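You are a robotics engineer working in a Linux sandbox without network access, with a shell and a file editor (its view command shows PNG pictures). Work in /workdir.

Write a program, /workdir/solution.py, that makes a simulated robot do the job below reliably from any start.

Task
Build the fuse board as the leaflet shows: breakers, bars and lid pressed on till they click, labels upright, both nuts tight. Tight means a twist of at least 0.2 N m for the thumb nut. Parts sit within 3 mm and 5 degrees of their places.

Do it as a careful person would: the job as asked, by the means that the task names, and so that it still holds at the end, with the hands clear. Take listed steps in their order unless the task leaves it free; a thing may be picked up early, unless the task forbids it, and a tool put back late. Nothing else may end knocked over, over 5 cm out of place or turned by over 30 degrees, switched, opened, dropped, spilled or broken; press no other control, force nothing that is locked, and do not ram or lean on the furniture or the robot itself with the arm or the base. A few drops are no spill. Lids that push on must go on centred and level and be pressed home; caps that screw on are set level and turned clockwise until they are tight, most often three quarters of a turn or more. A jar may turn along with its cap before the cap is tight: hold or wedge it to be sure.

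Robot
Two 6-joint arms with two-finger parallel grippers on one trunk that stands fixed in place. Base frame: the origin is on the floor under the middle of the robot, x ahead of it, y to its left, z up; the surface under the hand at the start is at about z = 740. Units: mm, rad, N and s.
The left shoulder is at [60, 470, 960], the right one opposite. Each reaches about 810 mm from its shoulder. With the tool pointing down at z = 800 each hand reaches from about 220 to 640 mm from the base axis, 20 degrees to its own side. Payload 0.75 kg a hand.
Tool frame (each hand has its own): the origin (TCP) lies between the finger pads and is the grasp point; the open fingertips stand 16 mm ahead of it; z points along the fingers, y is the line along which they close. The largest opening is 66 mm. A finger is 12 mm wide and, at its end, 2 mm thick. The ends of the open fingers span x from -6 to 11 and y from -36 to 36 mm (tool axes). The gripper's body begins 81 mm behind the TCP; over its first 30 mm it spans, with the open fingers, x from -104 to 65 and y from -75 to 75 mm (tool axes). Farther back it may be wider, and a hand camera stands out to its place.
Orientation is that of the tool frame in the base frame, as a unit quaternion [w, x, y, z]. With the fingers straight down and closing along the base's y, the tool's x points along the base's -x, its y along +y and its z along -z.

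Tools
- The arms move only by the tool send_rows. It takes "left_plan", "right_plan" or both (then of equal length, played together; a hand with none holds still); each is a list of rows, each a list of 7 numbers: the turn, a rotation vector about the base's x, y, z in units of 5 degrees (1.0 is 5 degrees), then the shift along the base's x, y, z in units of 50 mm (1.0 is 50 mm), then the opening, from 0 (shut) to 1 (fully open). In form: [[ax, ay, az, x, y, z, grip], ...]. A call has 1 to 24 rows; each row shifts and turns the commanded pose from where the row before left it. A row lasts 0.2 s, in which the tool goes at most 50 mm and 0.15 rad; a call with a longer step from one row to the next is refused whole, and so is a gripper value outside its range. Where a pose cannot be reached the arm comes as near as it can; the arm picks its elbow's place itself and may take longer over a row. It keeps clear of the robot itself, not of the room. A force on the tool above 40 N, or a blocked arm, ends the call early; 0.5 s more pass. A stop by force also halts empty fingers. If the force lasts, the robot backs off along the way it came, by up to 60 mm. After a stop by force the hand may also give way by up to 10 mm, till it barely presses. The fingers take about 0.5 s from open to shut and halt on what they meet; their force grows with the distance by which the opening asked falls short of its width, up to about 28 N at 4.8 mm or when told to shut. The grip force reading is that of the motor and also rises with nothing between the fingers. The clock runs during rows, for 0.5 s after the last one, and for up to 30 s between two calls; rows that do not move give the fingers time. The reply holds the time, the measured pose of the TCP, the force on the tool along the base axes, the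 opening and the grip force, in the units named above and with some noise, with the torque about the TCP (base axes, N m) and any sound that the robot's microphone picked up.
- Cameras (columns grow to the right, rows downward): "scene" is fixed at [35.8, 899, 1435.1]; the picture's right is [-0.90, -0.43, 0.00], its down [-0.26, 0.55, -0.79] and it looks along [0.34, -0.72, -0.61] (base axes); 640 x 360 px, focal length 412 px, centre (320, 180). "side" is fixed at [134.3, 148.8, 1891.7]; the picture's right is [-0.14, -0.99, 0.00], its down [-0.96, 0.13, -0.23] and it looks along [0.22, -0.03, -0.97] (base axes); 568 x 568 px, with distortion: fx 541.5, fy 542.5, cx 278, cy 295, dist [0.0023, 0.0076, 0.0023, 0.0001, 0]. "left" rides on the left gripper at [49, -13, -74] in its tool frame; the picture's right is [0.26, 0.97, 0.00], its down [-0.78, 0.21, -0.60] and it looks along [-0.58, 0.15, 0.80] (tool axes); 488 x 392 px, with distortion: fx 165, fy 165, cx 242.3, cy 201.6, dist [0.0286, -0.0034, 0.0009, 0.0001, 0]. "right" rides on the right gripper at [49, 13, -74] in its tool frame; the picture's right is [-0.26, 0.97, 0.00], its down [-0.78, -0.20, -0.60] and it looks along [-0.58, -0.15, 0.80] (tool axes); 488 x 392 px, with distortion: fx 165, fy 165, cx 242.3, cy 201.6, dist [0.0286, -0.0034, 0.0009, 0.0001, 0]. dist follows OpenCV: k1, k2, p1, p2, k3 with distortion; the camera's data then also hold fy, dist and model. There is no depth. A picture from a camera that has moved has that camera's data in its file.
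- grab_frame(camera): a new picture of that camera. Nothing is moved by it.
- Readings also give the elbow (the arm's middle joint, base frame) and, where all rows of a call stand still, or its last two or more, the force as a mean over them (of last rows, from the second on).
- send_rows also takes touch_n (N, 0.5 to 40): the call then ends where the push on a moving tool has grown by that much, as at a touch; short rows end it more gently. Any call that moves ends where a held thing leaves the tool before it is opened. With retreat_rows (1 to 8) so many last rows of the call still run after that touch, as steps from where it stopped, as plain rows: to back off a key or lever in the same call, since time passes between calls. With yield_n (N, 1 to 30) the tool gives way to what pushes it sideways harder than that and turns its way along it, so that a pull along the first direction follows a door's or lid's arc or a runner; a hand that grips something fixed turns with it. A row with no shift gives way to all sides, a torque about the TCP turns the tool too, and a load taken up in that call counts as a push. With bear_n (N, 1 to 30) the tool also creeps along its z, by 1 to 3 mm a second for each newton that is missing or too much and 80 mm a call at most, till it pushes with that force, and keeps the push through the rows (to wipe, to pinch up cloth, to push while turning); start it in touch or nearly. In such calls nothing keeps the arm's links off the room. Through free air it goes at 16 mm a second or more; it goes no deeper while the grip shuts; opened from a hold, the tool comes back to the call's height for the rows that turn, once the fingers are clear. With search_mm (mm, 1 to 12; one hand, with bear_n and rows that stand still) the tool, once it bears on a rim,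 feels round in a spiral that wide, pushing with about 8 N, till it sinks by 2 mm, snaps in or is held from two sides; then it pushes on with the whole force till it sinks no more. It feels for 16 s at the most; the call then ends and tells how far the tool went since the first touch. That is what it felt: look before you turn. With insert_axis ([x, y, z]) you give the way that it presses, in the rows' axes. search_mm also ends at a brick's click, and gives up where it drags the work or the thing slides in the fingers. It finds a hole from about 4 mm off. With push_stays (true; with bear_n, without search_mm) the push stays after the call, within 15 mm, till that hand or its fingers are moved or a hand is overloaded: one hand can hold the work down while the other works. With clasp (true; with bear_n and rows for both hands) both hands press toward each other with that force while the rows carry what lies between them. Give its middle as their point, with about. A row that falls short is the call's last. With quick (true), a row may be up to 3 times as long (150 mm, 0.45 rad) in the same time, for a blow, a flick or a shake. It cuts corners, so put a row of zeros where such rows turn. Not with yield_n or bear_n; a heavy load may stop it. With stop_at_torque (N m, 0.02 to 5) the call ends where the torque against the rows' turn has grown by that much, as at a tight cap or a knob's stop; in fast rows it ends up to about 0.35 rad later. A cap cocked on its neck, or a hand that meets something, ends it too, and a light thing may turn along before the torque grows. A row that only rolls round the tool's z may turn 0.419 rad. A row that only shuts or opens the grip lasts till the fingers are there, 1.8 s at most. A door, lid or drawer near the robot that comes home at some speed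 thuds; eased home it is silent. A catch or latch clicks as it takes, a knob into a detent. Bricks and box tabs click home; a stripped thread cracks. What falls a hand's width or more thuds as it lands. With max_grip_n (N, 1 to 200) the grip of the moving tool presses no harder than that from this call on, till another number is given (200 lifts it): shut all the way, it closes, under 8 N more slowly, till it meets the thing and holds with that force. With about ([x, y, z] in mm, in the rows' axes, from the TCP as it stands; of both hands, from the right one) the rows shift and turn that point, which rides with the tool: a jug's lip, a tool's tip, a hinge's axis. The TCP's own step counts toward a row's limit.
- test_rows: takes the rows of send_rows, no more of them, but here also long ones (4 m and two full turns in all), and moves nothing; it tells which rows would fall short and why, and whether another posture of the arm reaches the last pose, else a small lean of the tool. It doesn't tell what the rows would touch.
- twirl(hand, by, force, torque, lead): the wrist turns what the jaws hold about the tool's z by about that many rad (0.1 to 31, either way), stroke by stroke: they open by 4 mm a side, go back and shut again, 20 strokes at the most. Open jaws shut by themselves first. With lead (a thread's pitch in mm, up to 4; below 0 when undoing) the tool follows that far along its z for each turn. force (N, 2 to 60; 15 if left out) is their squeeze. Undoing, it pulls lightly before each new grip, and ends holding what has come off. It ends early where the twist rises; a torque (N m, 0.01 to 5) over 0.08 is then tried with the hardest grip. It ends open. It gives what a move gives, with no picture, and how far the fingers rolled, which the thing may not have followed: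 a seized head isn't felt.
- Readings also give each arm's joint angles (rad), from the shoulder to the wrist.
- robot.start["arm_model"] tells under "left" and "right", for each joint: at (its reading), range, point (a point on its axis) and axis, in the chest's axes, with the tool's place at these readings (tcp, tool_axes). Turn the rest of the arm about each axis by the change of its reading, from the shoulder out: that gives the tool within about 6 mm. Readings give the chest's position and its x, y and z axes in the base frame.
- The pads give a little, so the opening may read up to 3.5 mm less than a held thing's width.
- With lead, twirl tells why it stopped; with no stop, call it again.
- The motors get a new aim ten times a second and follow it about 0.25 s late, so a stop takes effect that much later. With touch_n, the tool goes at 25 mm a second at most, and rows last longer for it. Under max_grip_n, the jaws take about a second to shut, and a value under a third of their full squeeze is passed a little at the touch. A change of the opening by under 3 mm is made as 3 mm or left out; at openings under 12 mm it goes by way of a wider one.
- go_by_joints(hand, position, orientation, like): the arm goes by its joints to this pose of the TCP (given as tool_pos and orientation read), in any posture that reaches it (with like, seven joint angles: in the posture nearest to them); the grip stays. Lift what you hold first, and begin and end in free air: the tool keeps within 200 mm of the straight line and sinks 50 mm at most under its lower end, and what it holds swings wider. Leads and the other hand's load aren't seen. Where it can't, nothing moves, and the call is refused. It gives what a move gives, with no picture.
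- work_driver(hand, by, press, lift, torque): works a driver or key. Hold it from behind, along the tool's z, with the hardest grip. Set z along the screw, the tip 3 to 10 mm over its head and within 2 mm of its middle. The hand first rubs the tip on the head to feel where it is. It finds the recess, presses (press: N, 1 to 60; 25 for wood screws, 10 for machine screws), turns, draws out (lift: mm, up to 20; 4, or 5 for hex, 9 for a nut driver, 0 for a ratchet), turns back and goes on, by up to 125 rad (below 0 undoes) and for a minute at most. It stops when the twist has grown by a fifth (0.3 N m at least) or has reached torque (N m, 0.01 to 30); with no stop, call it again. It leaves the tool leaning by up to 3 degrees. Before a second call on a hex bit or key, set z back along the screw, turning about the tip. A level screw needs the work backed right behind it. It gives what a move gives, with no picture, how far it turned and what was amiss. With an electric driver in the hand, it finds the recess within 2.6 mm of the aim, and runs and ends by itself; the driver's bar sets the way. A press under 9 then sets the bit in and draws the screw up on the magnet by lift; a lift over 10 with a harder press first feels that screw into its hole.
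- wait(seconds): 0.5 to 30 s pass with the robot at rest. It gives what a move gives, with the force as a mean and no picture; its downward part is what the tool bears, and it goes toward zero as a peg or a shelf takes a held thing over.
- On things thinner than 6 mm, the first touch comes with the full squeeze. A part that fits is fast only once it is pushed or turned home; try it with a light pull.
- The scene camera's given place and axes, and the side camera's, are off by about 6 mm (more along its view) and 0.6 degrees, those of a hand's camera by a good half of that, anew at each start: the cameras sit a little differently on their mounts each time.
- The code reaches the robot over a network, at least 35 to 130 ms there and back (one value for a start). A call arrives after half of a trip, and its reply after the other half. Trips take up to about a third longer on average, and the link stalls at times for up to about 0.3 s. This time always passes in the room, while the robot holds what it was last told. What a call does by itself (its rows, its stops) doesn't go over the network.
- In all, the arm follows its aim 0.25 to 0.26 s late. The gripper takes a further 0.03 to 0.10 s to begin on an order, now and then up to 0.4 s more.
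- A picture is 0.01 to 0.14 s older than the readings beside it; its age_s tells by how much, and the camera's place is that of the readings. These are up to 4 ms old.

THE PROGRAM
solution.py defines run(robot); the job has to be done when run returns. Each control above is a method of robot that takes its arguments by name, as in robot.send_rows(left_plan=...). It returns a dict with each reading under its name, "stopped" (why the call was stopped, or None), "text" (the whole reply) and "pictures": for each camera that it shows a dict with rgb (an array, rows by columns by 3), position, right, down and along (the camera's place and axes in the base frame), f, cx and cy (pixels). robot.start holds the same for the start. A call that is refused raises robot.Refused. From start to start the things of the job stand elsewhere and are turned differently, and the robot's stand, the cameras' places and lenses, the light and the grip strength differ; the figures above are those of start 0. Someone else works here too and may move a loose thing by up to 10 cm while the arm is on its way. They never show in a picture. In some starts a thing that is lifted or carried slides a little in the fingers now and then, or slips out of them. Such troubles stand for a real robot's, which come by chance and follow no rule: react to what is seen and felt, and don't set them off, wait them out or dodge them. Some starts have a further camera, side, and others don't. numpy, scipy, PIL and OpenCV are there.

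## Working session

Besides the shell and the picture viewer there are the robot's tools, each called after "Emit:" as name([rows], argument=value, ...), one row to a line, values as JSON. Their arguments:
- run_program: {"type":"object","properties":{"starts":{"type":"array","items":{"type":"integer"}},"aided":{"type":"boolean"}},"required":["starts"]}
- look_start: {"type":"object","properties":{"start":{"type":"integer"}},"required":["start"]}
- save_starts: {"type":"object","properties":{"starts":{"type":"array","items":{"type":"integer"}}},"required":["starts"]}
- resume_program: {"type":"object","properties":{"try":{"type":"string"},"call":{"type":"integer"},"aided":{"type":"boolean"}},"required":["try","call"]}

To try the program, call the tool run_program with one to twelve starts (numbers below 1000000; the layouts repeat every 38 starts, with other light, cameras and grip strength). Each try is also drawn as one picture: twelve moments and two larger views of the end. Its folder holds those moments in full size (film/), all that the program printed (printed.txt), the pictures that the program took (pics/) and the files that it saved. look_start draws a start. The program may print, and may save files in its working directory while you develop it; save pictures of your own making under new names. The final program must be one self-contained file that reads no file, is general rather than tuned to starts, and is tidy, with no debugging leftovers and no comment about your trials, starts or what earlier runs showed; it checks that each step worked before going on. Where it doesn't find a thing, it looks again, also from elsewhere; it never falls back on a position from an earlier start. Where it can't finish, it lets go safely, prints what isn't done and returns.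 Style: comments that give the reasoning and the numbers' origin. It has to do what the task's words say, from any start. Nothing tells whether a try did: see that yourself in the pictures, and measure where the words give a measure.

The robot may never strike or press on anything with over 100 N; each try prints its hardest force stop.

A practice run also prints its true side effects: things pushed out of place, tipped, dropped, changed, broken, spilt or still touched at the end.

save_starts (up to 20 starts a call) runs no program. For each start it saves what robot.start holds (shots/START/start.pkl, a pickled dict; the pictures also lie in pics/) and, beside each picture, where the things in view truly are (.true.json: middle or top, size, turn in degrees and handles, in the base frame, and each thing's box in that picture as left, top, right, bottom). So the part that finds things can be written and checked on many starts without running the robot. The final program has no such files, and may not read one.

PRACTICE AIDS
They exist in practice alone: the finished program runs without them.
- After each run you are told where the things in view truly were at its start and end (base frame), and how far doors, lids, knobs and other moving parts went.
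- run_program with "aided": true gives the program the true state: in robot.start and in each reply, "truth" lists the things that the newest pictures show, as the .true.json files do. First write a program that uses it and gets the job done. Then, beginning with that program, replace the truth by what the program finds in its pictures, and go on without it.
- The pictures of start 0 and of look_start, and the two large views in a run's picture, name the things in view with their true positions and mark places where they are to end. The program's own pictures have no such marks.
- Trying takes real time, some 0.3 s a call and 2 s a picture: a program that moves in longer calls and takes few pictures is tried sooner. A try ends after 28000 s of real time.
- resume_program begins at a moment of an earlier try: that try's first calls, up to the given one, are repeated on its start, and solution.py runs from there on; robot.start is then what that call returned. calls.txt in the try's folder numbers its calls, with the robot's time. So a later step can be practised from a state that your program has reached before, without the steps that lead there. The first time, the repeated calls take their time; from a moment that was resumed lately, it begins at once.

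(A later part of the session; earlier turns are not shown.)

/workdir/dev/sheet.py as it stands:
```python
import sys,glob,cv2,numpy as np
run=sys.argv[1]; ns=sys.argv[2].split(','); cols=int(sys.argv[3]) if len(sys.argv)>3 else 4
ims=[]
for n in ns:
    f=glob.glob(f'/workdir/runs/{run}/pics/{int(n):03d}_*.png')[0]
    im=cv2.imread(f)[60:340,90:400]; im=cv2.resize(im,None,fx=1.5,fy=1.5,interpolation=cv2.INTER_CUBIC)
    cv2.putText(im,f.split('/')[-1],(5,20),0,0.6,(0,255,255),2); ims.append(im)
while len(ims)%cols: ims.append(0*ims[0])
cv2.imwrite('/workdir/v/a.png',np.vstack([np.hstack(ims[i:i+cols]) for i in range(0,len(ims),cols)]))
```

View /workdir/v/a.png

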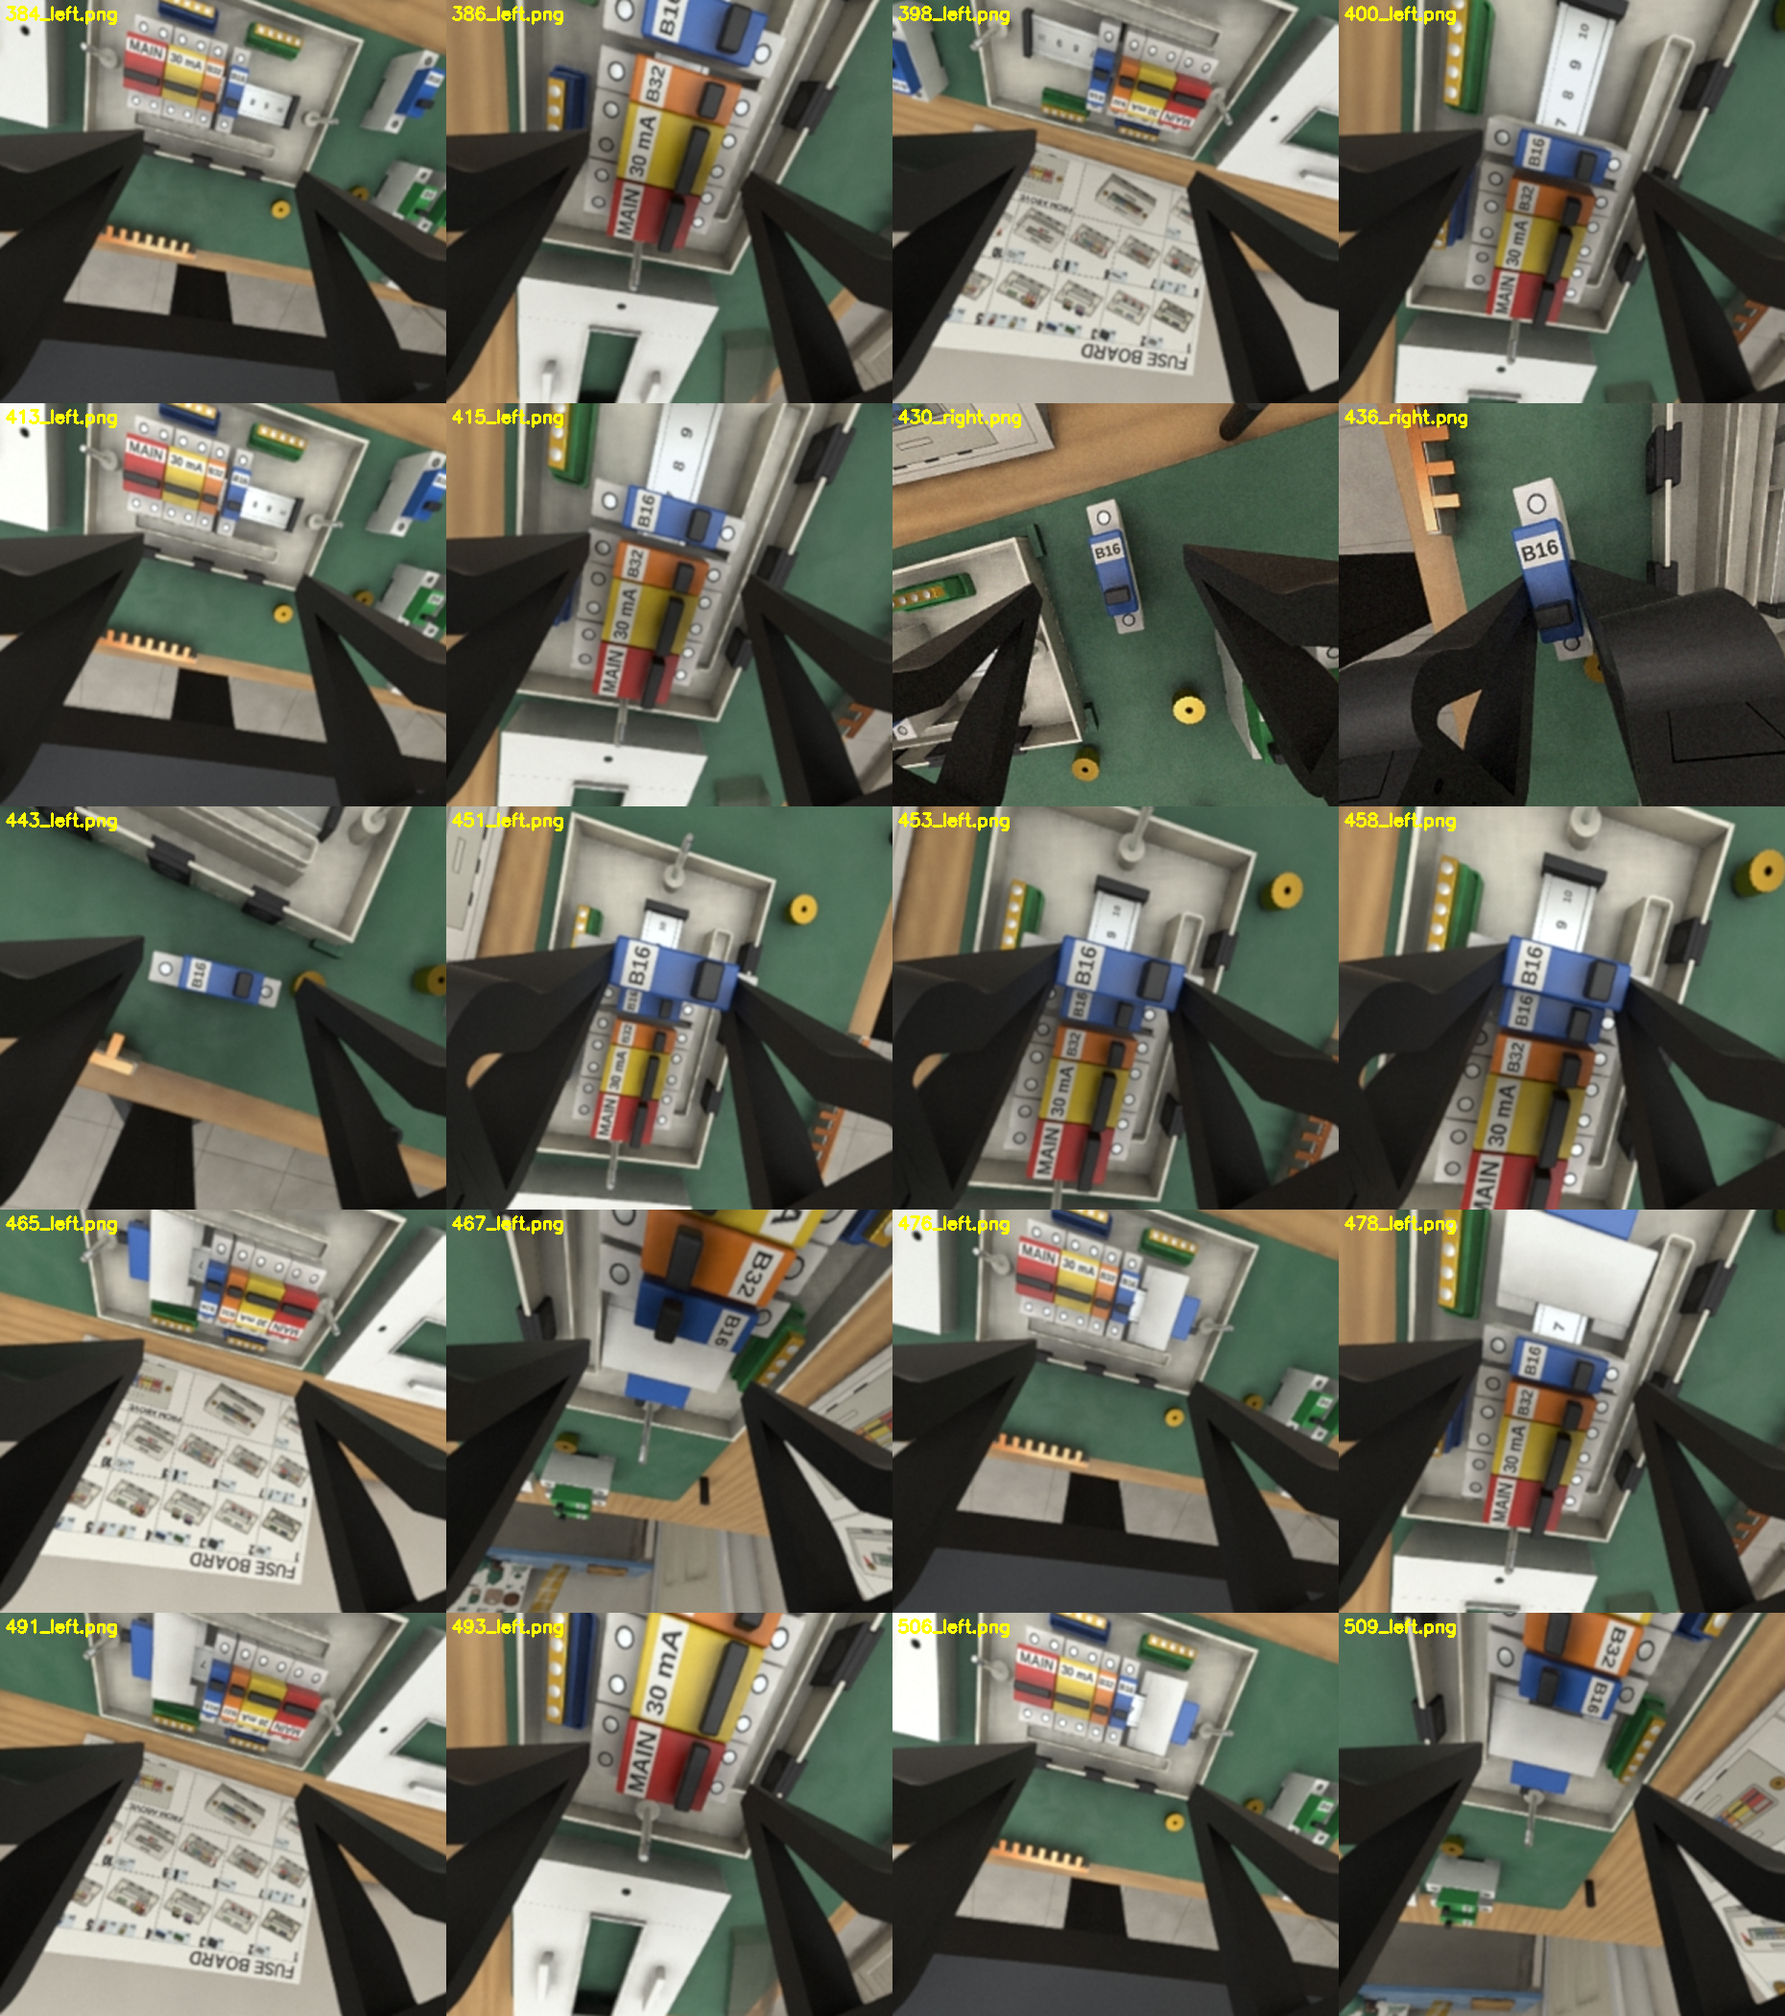

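```bash
cd /workdir; cat src/40_arm.py src/50_motion.py; grep -n "popped" src/*.py; ./py dev/sheet.py 022_start229 305,307,311,343,345,349,357,362,369,371,384,386 4; awk '$2>440 && $2<642' runs/022_start229/calls.txt | awk '{printf "%s:%s:%s ", $1,$2,substr($4,1,4)}' | fold -w 200
```

```text
# ---------------------------------------------------------------- the arms

# Links (mm) as robot.start["arm_model"] gives them: the elbow is 300 along and 60 off the upper arm.
SHOULDER, ELBOW, FOREARM, HAND = np.array([60, 470, 960.]), np.array([60, 0, 300.]), 300, 199.7
TOOL_AXES = np.array([[0, 0, 1.], [0, 1, 0], [-1, 0, 0]])
# The joints' ranges less a margin. The elbow is straight at 0.2 rad and the wrist at 0, where neither steers.
LOWEST = np.array([-1.2, -1.6, 0.42, -2.2, 0.22, -2.95])
HIGHEST = np.array([1.9, 1.19, 2.75, 2.2, 2.1, 2.95])
OPEN = 66
# The middle of what the pads hold, in the tool's frame: near the fingertips, which meet first.
PADS, FINGERTIP = np.array([2, 0, 10.]), np.array([2.6, 0, 15.75])
# Beyond its lasting offset, a joint lies about this far (rad) off its reading: an encoder's step.
WANDER = 0.0015


def spin(axis, angle):
    """Matrices of turns about x, y or z (0, 1, 2)."""
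    R = np.zeros(np.shape(angle) + (3, 3))
    a, b = (axis + 1) % 3, (axis + 2) % 3
    R[..., axis, axis] = 1
    R[..., a, a] = R[..., b, b] = np.cos(angle)
    R[..., b, a] = np.sin(angle)
    R[..., a, b] = -R[..., b, a]
    return R


class Tool(Frame):
    """The true pose of a hand. Each joint lies off its reading by a lasting offset and by a smaller part, its
    wander, which changes as the arm moves; the pictures correct both."""

    def __init__(self, side, base):
        self.side, self.parent = side, base
        self.shoulder = SHOULDER * (1, -side, 1)
        self.q, self.offset, self.wander = np.zeros((3, 6))
        self.known = None, None

    def chain(self, q):
        """The tool's pose in the base frame at joint angles q, the joints' axes and a point on each."""
        s, q = self.side, np.moveaxis(q, -1, 0)
        swivel = spin(2, s * q[0])
        upper = swivel @ spin(1, q[1])
        fore = upper @ spin(1, q[2] - np.pi / 2)
        rolled = fore @ spin(0, s * q[3])
        hand = rolled @ spin(1, q[4])
        elbow = self.shoulder + upper @ ELBOW
        wrist = elbow + fore[..., 0] * FOREARM
        T = pose(hand @ spin(0, s * q[5]) @ TOOL_AXES, wrist + hand[..., 0] * HAND)
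        axes = s * swivel[..., 2], swivel[..., 1], swivel[..., 1], s * fore[..., 0], rolled[..., 1], s * hand[..., 0]
        return T, axes, (self.shoulder, self.shoulder, elbow, wrist, wrist, wrist)

    def solve(self, T):
        """Joint angles, elbow up, for poses in the base frame. Out of reach the elbow comes out straight."""
        s, upper = self.side, norm(ELBOW)
        wrist = T[..., :3, 3] - HAND * T[..., :3, 2] - self.shoulder
        far, yaw = norm(wrist, axis=-1), np.arctan2(wrist[..., 1], wrist[..., 0])
        rise = np.arcsin(wrist[..., 2] / far)
        near_angle = np.arccos(np.clip((upper ** 2 + far ** 2 - FOREARM ** 2) / (2 * upper * far), -1, 1))
        far_angle = np.arccos(np.clip((FOREARM ** 2 + far ** 2 - upper ** 2) / (2 * FOREARM * far), -1, 1))
        lean, pitch = np.pi / 2 - rise - near_angle - np.arctan2(ELBOW[0], ELBOW[2]), far_angle - rise
        M = (spin(2, yaw) @ spin(1, pitch)).swapaxes(-1, -2) @ T[..., :3, :3] @ TOOL_AXES.T
        return np.stack([s * yaw, lean, pitch + np.pi / 2 - lean, s * np.arctan2(M[..., 1, 0], -M[..., 2, 0]),
                         np.arccos(np.clip(M[..., 0, 0], -1, 1)), s * np.arctan2(M[..., 0, 1], M[..., 0, 2])], -1)

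    @property
    def local(self):
        q = self.q + self.offset + self.wander
        if self.known[0] != q.tobytes():
            self.known = q.tobytes(), self.chain(q)
        return self.known[1][0]

    def correct(self, step):
        self.offset, self.wander = self.offset + step[:6], self.wander + step[6:]

    @property
    def mean(self):
        return self.offset, self.wander

    @mean.setter
    def mean(self, value):
        self.offset, self.wander = value

    def twists(self):
        _, axes, points = self.chain(self.q + self.offset + self.wander)
        axes = np.array(axes) @ self.parent.T[:3, :3].T
        return np.tile(np.c_[np.cross(place(self.parent.T, np.array(points)), axes), axes].T, 2)

    def at(self, q):
        """Where the hand truly is when its joints read q."""
        return self.parent.T @ self.chain(q + self.offset + self.wander)[0]

    def joints(self, T):
        """What the joints must read for the hand to be truly at T."""
        return self.solve(inv(self.parent.T) @ T) - self.offset - self.wander

    def margin(self, q):
        """How far, in rad, readings q are from the nearest limit; below zero they are beyond it."""
        true = q + self.offset + self.wander
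        # A nearly straight wrist has to roll far for a small move, so its margin counts half.
        return np.minimum((np.minimum(q, true) - LOWEST) * (1, 1, 1, 1, 0.5, 1), HIGHEST - q).min(-1)

    def slack(self, T, rise=0):
        """The margin at many poses and straight above them, where it may be a little less; and a cost for pushing
        there. The commands for a push lie further out, where a stretched elbow or shoulder has no range left."""
        wrists = T[:, :3, 3] - HAND * T[:, :3, 2] - place(self.parent.T, self.shoulder)
        (slack, weak), near = np.full((2, len(T)), -1.0), norm(wrists, axis=1) < norm(ELBOW) + FOREARM + 10
        low, high = self.joints(T[near]), self.joints(shifted(T[near], Z * rise))
        slack[near] = np.minimum(self.margin(low), self.margin(high) + 0.05) - (np.abs(high - low).max(1) > 1.2)
        weak[near] = 12 * np.maximum(1.05 - low[:, 2], 0) + 40 * np.maximum(low[:, 1] - 1.12, 0)
        return slack, weak


def read_pose(reply, name):
    w, x, y, z = reply[name + '_orientation']
    return pose(Rotation.from_quat([x, y, z, w]).as_matrix(), reply[name + '_tool_pos'])


def read_joints(reply, name):
    """The six joints that move; the third of the seven readings is a dummy."""
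    return np.delete(np.array(reply[name + '_joint angles'], float), 2)


# ---------------------------------------------------------------- moving an arm

# A joint trails its command by this much (rad) for friction, whichever way it last went.
FRICTION = np.array([2.8, 21, 7, 2.6, 4, 3.9]) * 1e-3
# The joints' stiffness in N m / rad, from how the force reading grows as the command goes beyond a touch.
STIFFNESS = np.array([190, 330, 280, 95, 46, 13])
# The shoulder's range ends just beyond this.
SHOULDER_END = 1.215


class Trouble(Exception):
    """Something went otherwise than planned; the step in hand is looked at afresh."""


class Stop(Trouble):
    """The robot has ended a move for the force that it felt."""


def eased(path, lengths):
    """Rows along a path whose legs take so many rows each at full speed. The first and last go at half speed."""
    way = np.r_[0, np.cumsum(lengths + 1e-9)]
    steps = np.ones(int(np.ceil(way[-1] + 0.9)))
    steps[[0, -1]] = 0.5
    marks = np.cumsum(steps) / steps.sum() * way[-1]
    return np.stack([np.interp(marks, way, column) for column in path.T], 1)


class Arm:
    """Drives one hand. The commands lead the wanted joint angles by what sag and friction will take off them."""

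    def __init__(self, robot, scene, name):
        self.robot, self.scene, self.name = robot, scene, name
        self.hand, self.tool = scene.hands[name], scene.hands[name].tool
        self.way, self.bias, self.grip, self.clicks = np.zeros(6), np.zeros(6), 1.0, 0
        self.in_step, self.free = False, False
        self.note(robot.start)
        self.aim = self.tool.q + self.sag(self.tool.q)

    def note(self, reply):
        # The tool's pose is read more finely than the joints are.
        rough = read_joints(reply, self.name)
        self.tool.q = np.clip(self.tool.solve(read_pose(reply, self.name)), rough - 0.02, rough + 0.02)
        self.reply, self.hand.opening = reply, reply[self.name + '_opening']
        # A catch snaps as it takes, and pops as it lets go.
        snap, pop = (bool(re.search('heard.*' + sound, reply['text'])) for sound in ('snap', 'pop'))
        self.clicks += snap
        self.scene.caught += snap - pop

    def call(self, control, **arguments):
        try:
            self.note(getattr(self.robot, control)(**arguments))
        except self.robot.Refused as refusal:
            raise Trouble(f'{control} was refused: {refusal}')

    def sag(self, q):
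        """What the arm's weight takes off each joint, as measured: in mrad, by levers in units of 100 mm."""
        T, axes, points = self.tool.chain(q)
        lever = lambda joint, point: np.cross(point - points[joint], -Z) @ axes[joint] / 100
        elbow, wrist, tip = points[2], points[3], T[:3, 3]
        return 1e-3 * np.array([0, -31.9 - 11 * lever(1, elbow) + 5.3 * lever(1, wrist), 11.8 - 5.8 * lever(2, wrist),
                                -4 * lever(3, tip), -0.5 - 3.1 * lever(4, tip), 1])

    def sync(self):
        """Rows only add to the command, which is unknown at the start and after a stop; this sets it outright."""
        T = self.tool.chain(self.aim)[0]
        x, y, z, w = Rotation.from_matrix(T[:3, :3]).as_quat()
        self.call('go_by_joints', hand=self.name, position=T[:3, 3].tolist(), orientation=[w, x, y, z],
                  like=np.insert(self.aim, 2, 0).tolist())
        self.in_step = True

    def send(self, aims, opening=None):
        """Plays commanded joint angles, one a row."""
        T = self.tool.chain(np.vstack([self.aim, aims]))[0]
        rows = np.c_[turn_of(T[1:, :3, :3] @ T[:-1, :3, :3].swapaxes(1, 2)) / (5 * DEG),
                     np.diff(T[:, :3, 3], axis=0) / 50,
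                     np.full(len(aims), self.grip if opening is None else min(opening / OPEN, 1))]
        for first in range(0, len(rows), 24):
            part = rows[first:first + 24]
            quick = bool(norm(part[:, :3], axis=1).max() * 5 * DEG > 0.148)
            self.call('send_rows', **{self.name + '_plan': part.tolist()}, quick=quick)
            self.aim, self.grip = aims[first + len(part) - 1], part[-1, 6]
            if self.reply['stopped'] or 'out of reach' in self.reply['text']:
                self.aim, self.in_step = self.tool.q + self.sag(self.tool.q), False
                why = self.reply['stopped'] or 'out of reach'
                raise (Stop if 'force' in why else Trouble)(f'the {self.name} arm fell short: {why}')

    def follow(self, path, speed=42, pause=0, rest=1, opening=None, force=np.zeros(3), touch=False):
        """Takes the joints along a path of readings, at speed mm a row, with some still rows before and after.
        Unless the hand may touch something, it learns from where they come to rest."""
        start, path = self.tool.q, np.vstack([self.tool.q, path])
        T = self.tool.chain(path)[0]
        turns = norm(turn_of(T[1:, :3, :3] @ T[:-1, :3, :3].swapaxes(1, 2)), axis=1)
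        shifts, tilts = (norm(np.diff(T[:, :3, k], axis=0), axis=1) for k in (3, 2))
        # Turns count as so many mm a rad. The light last joint may go fastest.
        swings = np.abs(np.diff(path, axis=0) * (260, 260, 260, 200, 200, 150)).max(1)
        wanted = eased(path, np.max([shifts, 350 * tilts, 165 * turns, swings], 0) / speed)
        # What the last command had beyond the model is kept in the joints that go on the same way.
        aims, way, lead = [], self.way, self.aim - start - self.sag(start) - self.bias - FRICTION * self.way
        lead, self.free = np.clip(lead, -0.008, 0.008) * self.free, False
        for q, step in zip(wanted, np.diff(wanted, axis=0, prepend=[start])):
            self.way = np.clip(self.way + step / 0.001, -1, 1)
            lead = lead * np.where(np.abs(step) > 0.0005, 0.8, 1) * (np.abs(self.way + way) > 0.5)
            aims.append(q + self.sag(q) + self.bias + FRICTION * self.way + lead + self.strain(q, force))
        self.send(self.within_limits(np.array([self.aim] * pause + aims + aims[-1:] * rest)), opening)
        self.free = self.in_step and not touch
        if self.free:
            gone = np.minimum(np.abs(self.tool.q - start) / 0.004, 1) * np.abs(self.way)
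            self.bias += 0.1 * gone * np.clip(wanted[-1] + lead - self.tool.q, -0.006, 0.006) - 0.01 * self.bias

    def within_limits(self, aims):
        """Halves rows that would go further than a row may: 50 mm, and 0.45 rad if it is quick."""
        aims[:, 1] = np.minimum(aims[:, 1], SHOULDER_END)
        for _ in range(5):
            T = self.tool.chain(np.vstack([self.aim, aims]))[0]
            steps = np.array([gap(a, b) for a, b in zip(T, T[1:])])
            long = np.flatnonzero((norm(steps[:, :3], axis=1) > 49.5) | (norm(steps[:, 3:], axis=1) > 0.44))
            if not len(long):
                return aims
            aims = np.insert(aims, long, (np.vstack([self.aim, aims])[long] + aims[long]) / 2, 0)
        raise Trouble(f'the {self.name} arm has no smooth way there')

    def straight(self, A, B):
        """Joint readings along the straight way from one true pose to another."""
        step = gap(A, B)
        count = int(max(norm(step[:3]) / 6, norm(step[3:]) / 0.04)) + 1
        return self.tool.joints(nudged(A, np.outer(np.arange(1, count + 1) / count, step)))

    def reaches(self, T):
        """Whether a pose is nearly within the limits, or at least no further beyond them than the hand is now."""
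        return self.tool.margin(self.tool.joints(T)) > min(-0.12, self.tool.margin(self.tool.q) - 0.02)

    def line(self, *stops, speed=20, **options):
        path = np.vstack([self.straight(A, B) for A, B in zip([self.tool.T, *stops], stops)])
        if not self.reaches(stops[-1]) or np.abs(np.diff(path, axis=0)).max(initial=0) > 1:
            raise Trouble(f'the {self.name} arm can not reach there')
        self.follow(path, speed, **options)

    def settle(self, T):
        """Goes straight to T, and once more if friction has left the hand over 2 mm off. Returns how far off it is."""
        self.line(T, speed=10)
        if norm(gap(self.tool.T, T)[:3]) > 2:
            self.line(T, speed=10)
        return norm(gap(self.tool.T, T)[:3])

    def outline(self):
        """Balls round the open hand and what it holds, in the tool's frame."""
        held = self.hand.held
        if held is None:
            return balls_at(OPEN), RADII
        skin = place(held.local, held.shape.skin)
        return np.vstack([balls_at(self.hand.opening), skin]), np.r_[RADII, np.zeros(len(skin), int)]

    def above(self, T, room, least, way=Z):
        """The first pose over T, by least mm or more, with room all round; or the last that the arm reaches."""
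        heights = np.arange(0, 160, 5)
        poses, (points, radii) = shifted(T, np.outer(heights, way)), self.outline()
        enough = (room.headroom(place(poses, points), radii, 10) > 5) & (heights >= least)
        beyond = self.tool.margin(self.tool.joints(poses[1:])) < -0.06
        return poses[(enough | np.r_[beyond, True]).argmax()]

    def travel(self, T, sky, opening=None):
        """Goes straight up, across by the joints, and straight down to T. The shoulder lifts it over what is high."""
        if not self.reaches(T):
            raise Trouble(f'the {self.name} arm can not reach there')
        if not self.in_step:
            self.line(self.above(self.tool.T, sky, 0))
            self.sync()
        start, (points, radii) = self.tool.T, self.outline()
        ends = np.array([self.above(start, sky, 0), self.above(T, sky, 0)])
        way, lifts = np.linspace(*self.tool.joints(ends), 25), np.outer(np.arange(0, 0.5, 0.025), np.eye(6)[1])
        poses = self.tool.at(way[:, None] - lifts).reshape(-1, 4, 4)
        needed = lifts[np.minimum(sky.headroom(place(poses, points), radii, 10), 3).reshape(25, -1).argmax(1)]
        needed = (needed - 0.03 * np.abs(np.arange(25) - np.arange(25)[:, None])[..., None]).max(1)
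        way[1:-1] -= needed[1:-1]
        self.follow(np.vstack([self.straight(start, ends[0]), way, self.straight(ends[1], T)]),
                    34 if self.hand.held else 44, opening=opening)
        # Friction alone seldom leaves the hand this far off: the command may not be what it is thought to be.
        if norm(gap(self.tool.T, T)[:3]) > 6:
            self.bias /= 2
            with contextlib.suppress(Trouble):
                self.sync()

    def strain(self, q, force):
        """By how much the commands must lead the joints for the pads to push with a force."""
        T, axes, points = self.tool.chain(q)
        return dot(np.array(axes), np.cross(place(T, PADS) - points, force)) / 1000 / STIFFNESS

    def press(self, T, force, rows=3, rest=1):
        """Pushes straight down at pose T. A command that merely lay lower would also push sideways, and slide."""
        q, self.free = self.tool.joints(T), False
        self.way = np.clip((self.tool.joints(shifted(T, -Z * 3)) - q) / 0.001, -1, 1) * (force > 0)
        aim = q + self.sag(q) + self.bias + FRICTION * self.way + self.strain(q, -Z * force)
        self.send(self.within_limits(np.vstack([np.linspace(self.aim, aim, rows + 1)[1:]] + [aim] * rest)))

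    @property
    def load(self):
        return norm(self.reply[self.name + '_contact_force'])

    @property
    def twist(self):
        """The torque on the hand against a turn that is clockwise from above. It is reckoned from the part about
        the tool's own z, which only the last joint bears: the other joints have far more friction."""
        along = read_pose(self.reply, self.name)[:3, 2]
        return along @ self.reply[self.name + '_wrist_torque'] / along[2]

    def jaws(self, opening):
        self.send(np.tile(self.aim, (2, 1)), opening)

    def look(self):
        picture = self.robot.grab_frame(camera=self.name)['pictures'][self.name]
        return self.scene.see(self.hand, picture)
src/45_scene.py:100:    def popped(self):
src/70_job.py:603:            if not (self.scene.popped and modules):
src/70_job.py:838:        faults = [kind for kind, _ in left] + ['a part has popped out of its catch'] * scene.popped
254:441.2:send 255:443.0:send 256:447.0:send 257:450.4:send 258:450.5:grab 259:452.2:send 260:453.9:send 261:455.1:send 262:456.8:send 263:459.8:send 264:460.0:grab 265:462.0:send 266:462.1:grab 267:4
63.8:send 268:465.6:send 269:466.8:send 270:466.9:grab 271:468.5:send 272:470.1:send 273:471.6:send 274:472.9:send 275:474.4:send 276:475.4:send 277:476.6:send 278:478.2:send 279:483.8:send 280:486.4:
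send 281:486.5:grab 282:488.1:send 283:489.9:send 284:491.1:send 285:492.8:send 286:496.3:send 287:496.4:grab 288:498.2:send 289:499.3:send 290:500.5:send 291:502.1:send 292:505.4:send 293:509.3:send 
294:509.4:grab 295:511.4:send 296:513.2:send 297:514.4:send 298:516.2:send 299:519.3:send 300:519.4:grab 301:521.4:send 302:521.5:grab 303:523.2:send 304:525.0:send 305:526.2:send 306:526.3:grab 307:5
27.8:send 308:529.2:send 309:530.8:send 310:532.2:send 311:533.6:send 312:535.0:send 313:536.7:send 314:536.8:grab 315:538.2:send 316:539.8:send 317:541.3:send 318:541.4:grab 319:543.2:send 320:544.9:
send 321:545.9:send 322:547.1:send 323:548.7:send 324:551.2:send 325:551.3:grab 326:554.0:send 327:554.1:grab 328:555.6:send 329:557.0:send 330:558.2:send 331:559.4:send 332:560.8:send 333:562.2:send 
334:563.6:send 335:564.7:send 336:565.9:send 337:567.5:send 338:572.2:send 339:572.3:grab 340:577.1:send 341:577.2:grab 342:578.8:send 343:580.2:send 344:581.4:send 345:582.6:send 346:584.0:send 347:5
85.4:send 348:586.9:send 349:587.9:send 350:588.9:send 351:590.5:send 352:592.8:send 353:592.9:grab 354:595.6:send 355:595.7:grab 356:597.2:send 357:598.6:send 358:599.8:send 359:600.8:send 360:602.2:
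send 361:603.6:send 362:605.0:send 363:606.0:send 364:607.2:send 365:608.9:send 366:613.6:send 367:613.7:grab 368:618.6:send 369:618.7:grab 370:620.1:send 371:621.6:send 372:622.8:send 373:624.0:send 
374:625.2:send 375:626.6:send 376:628.0:send 377:629.4:send 378:630.5:send 379:631.5:send 380:633.1:send 381:637.4:send 382:641.1:send 383:641.2:grab 
```

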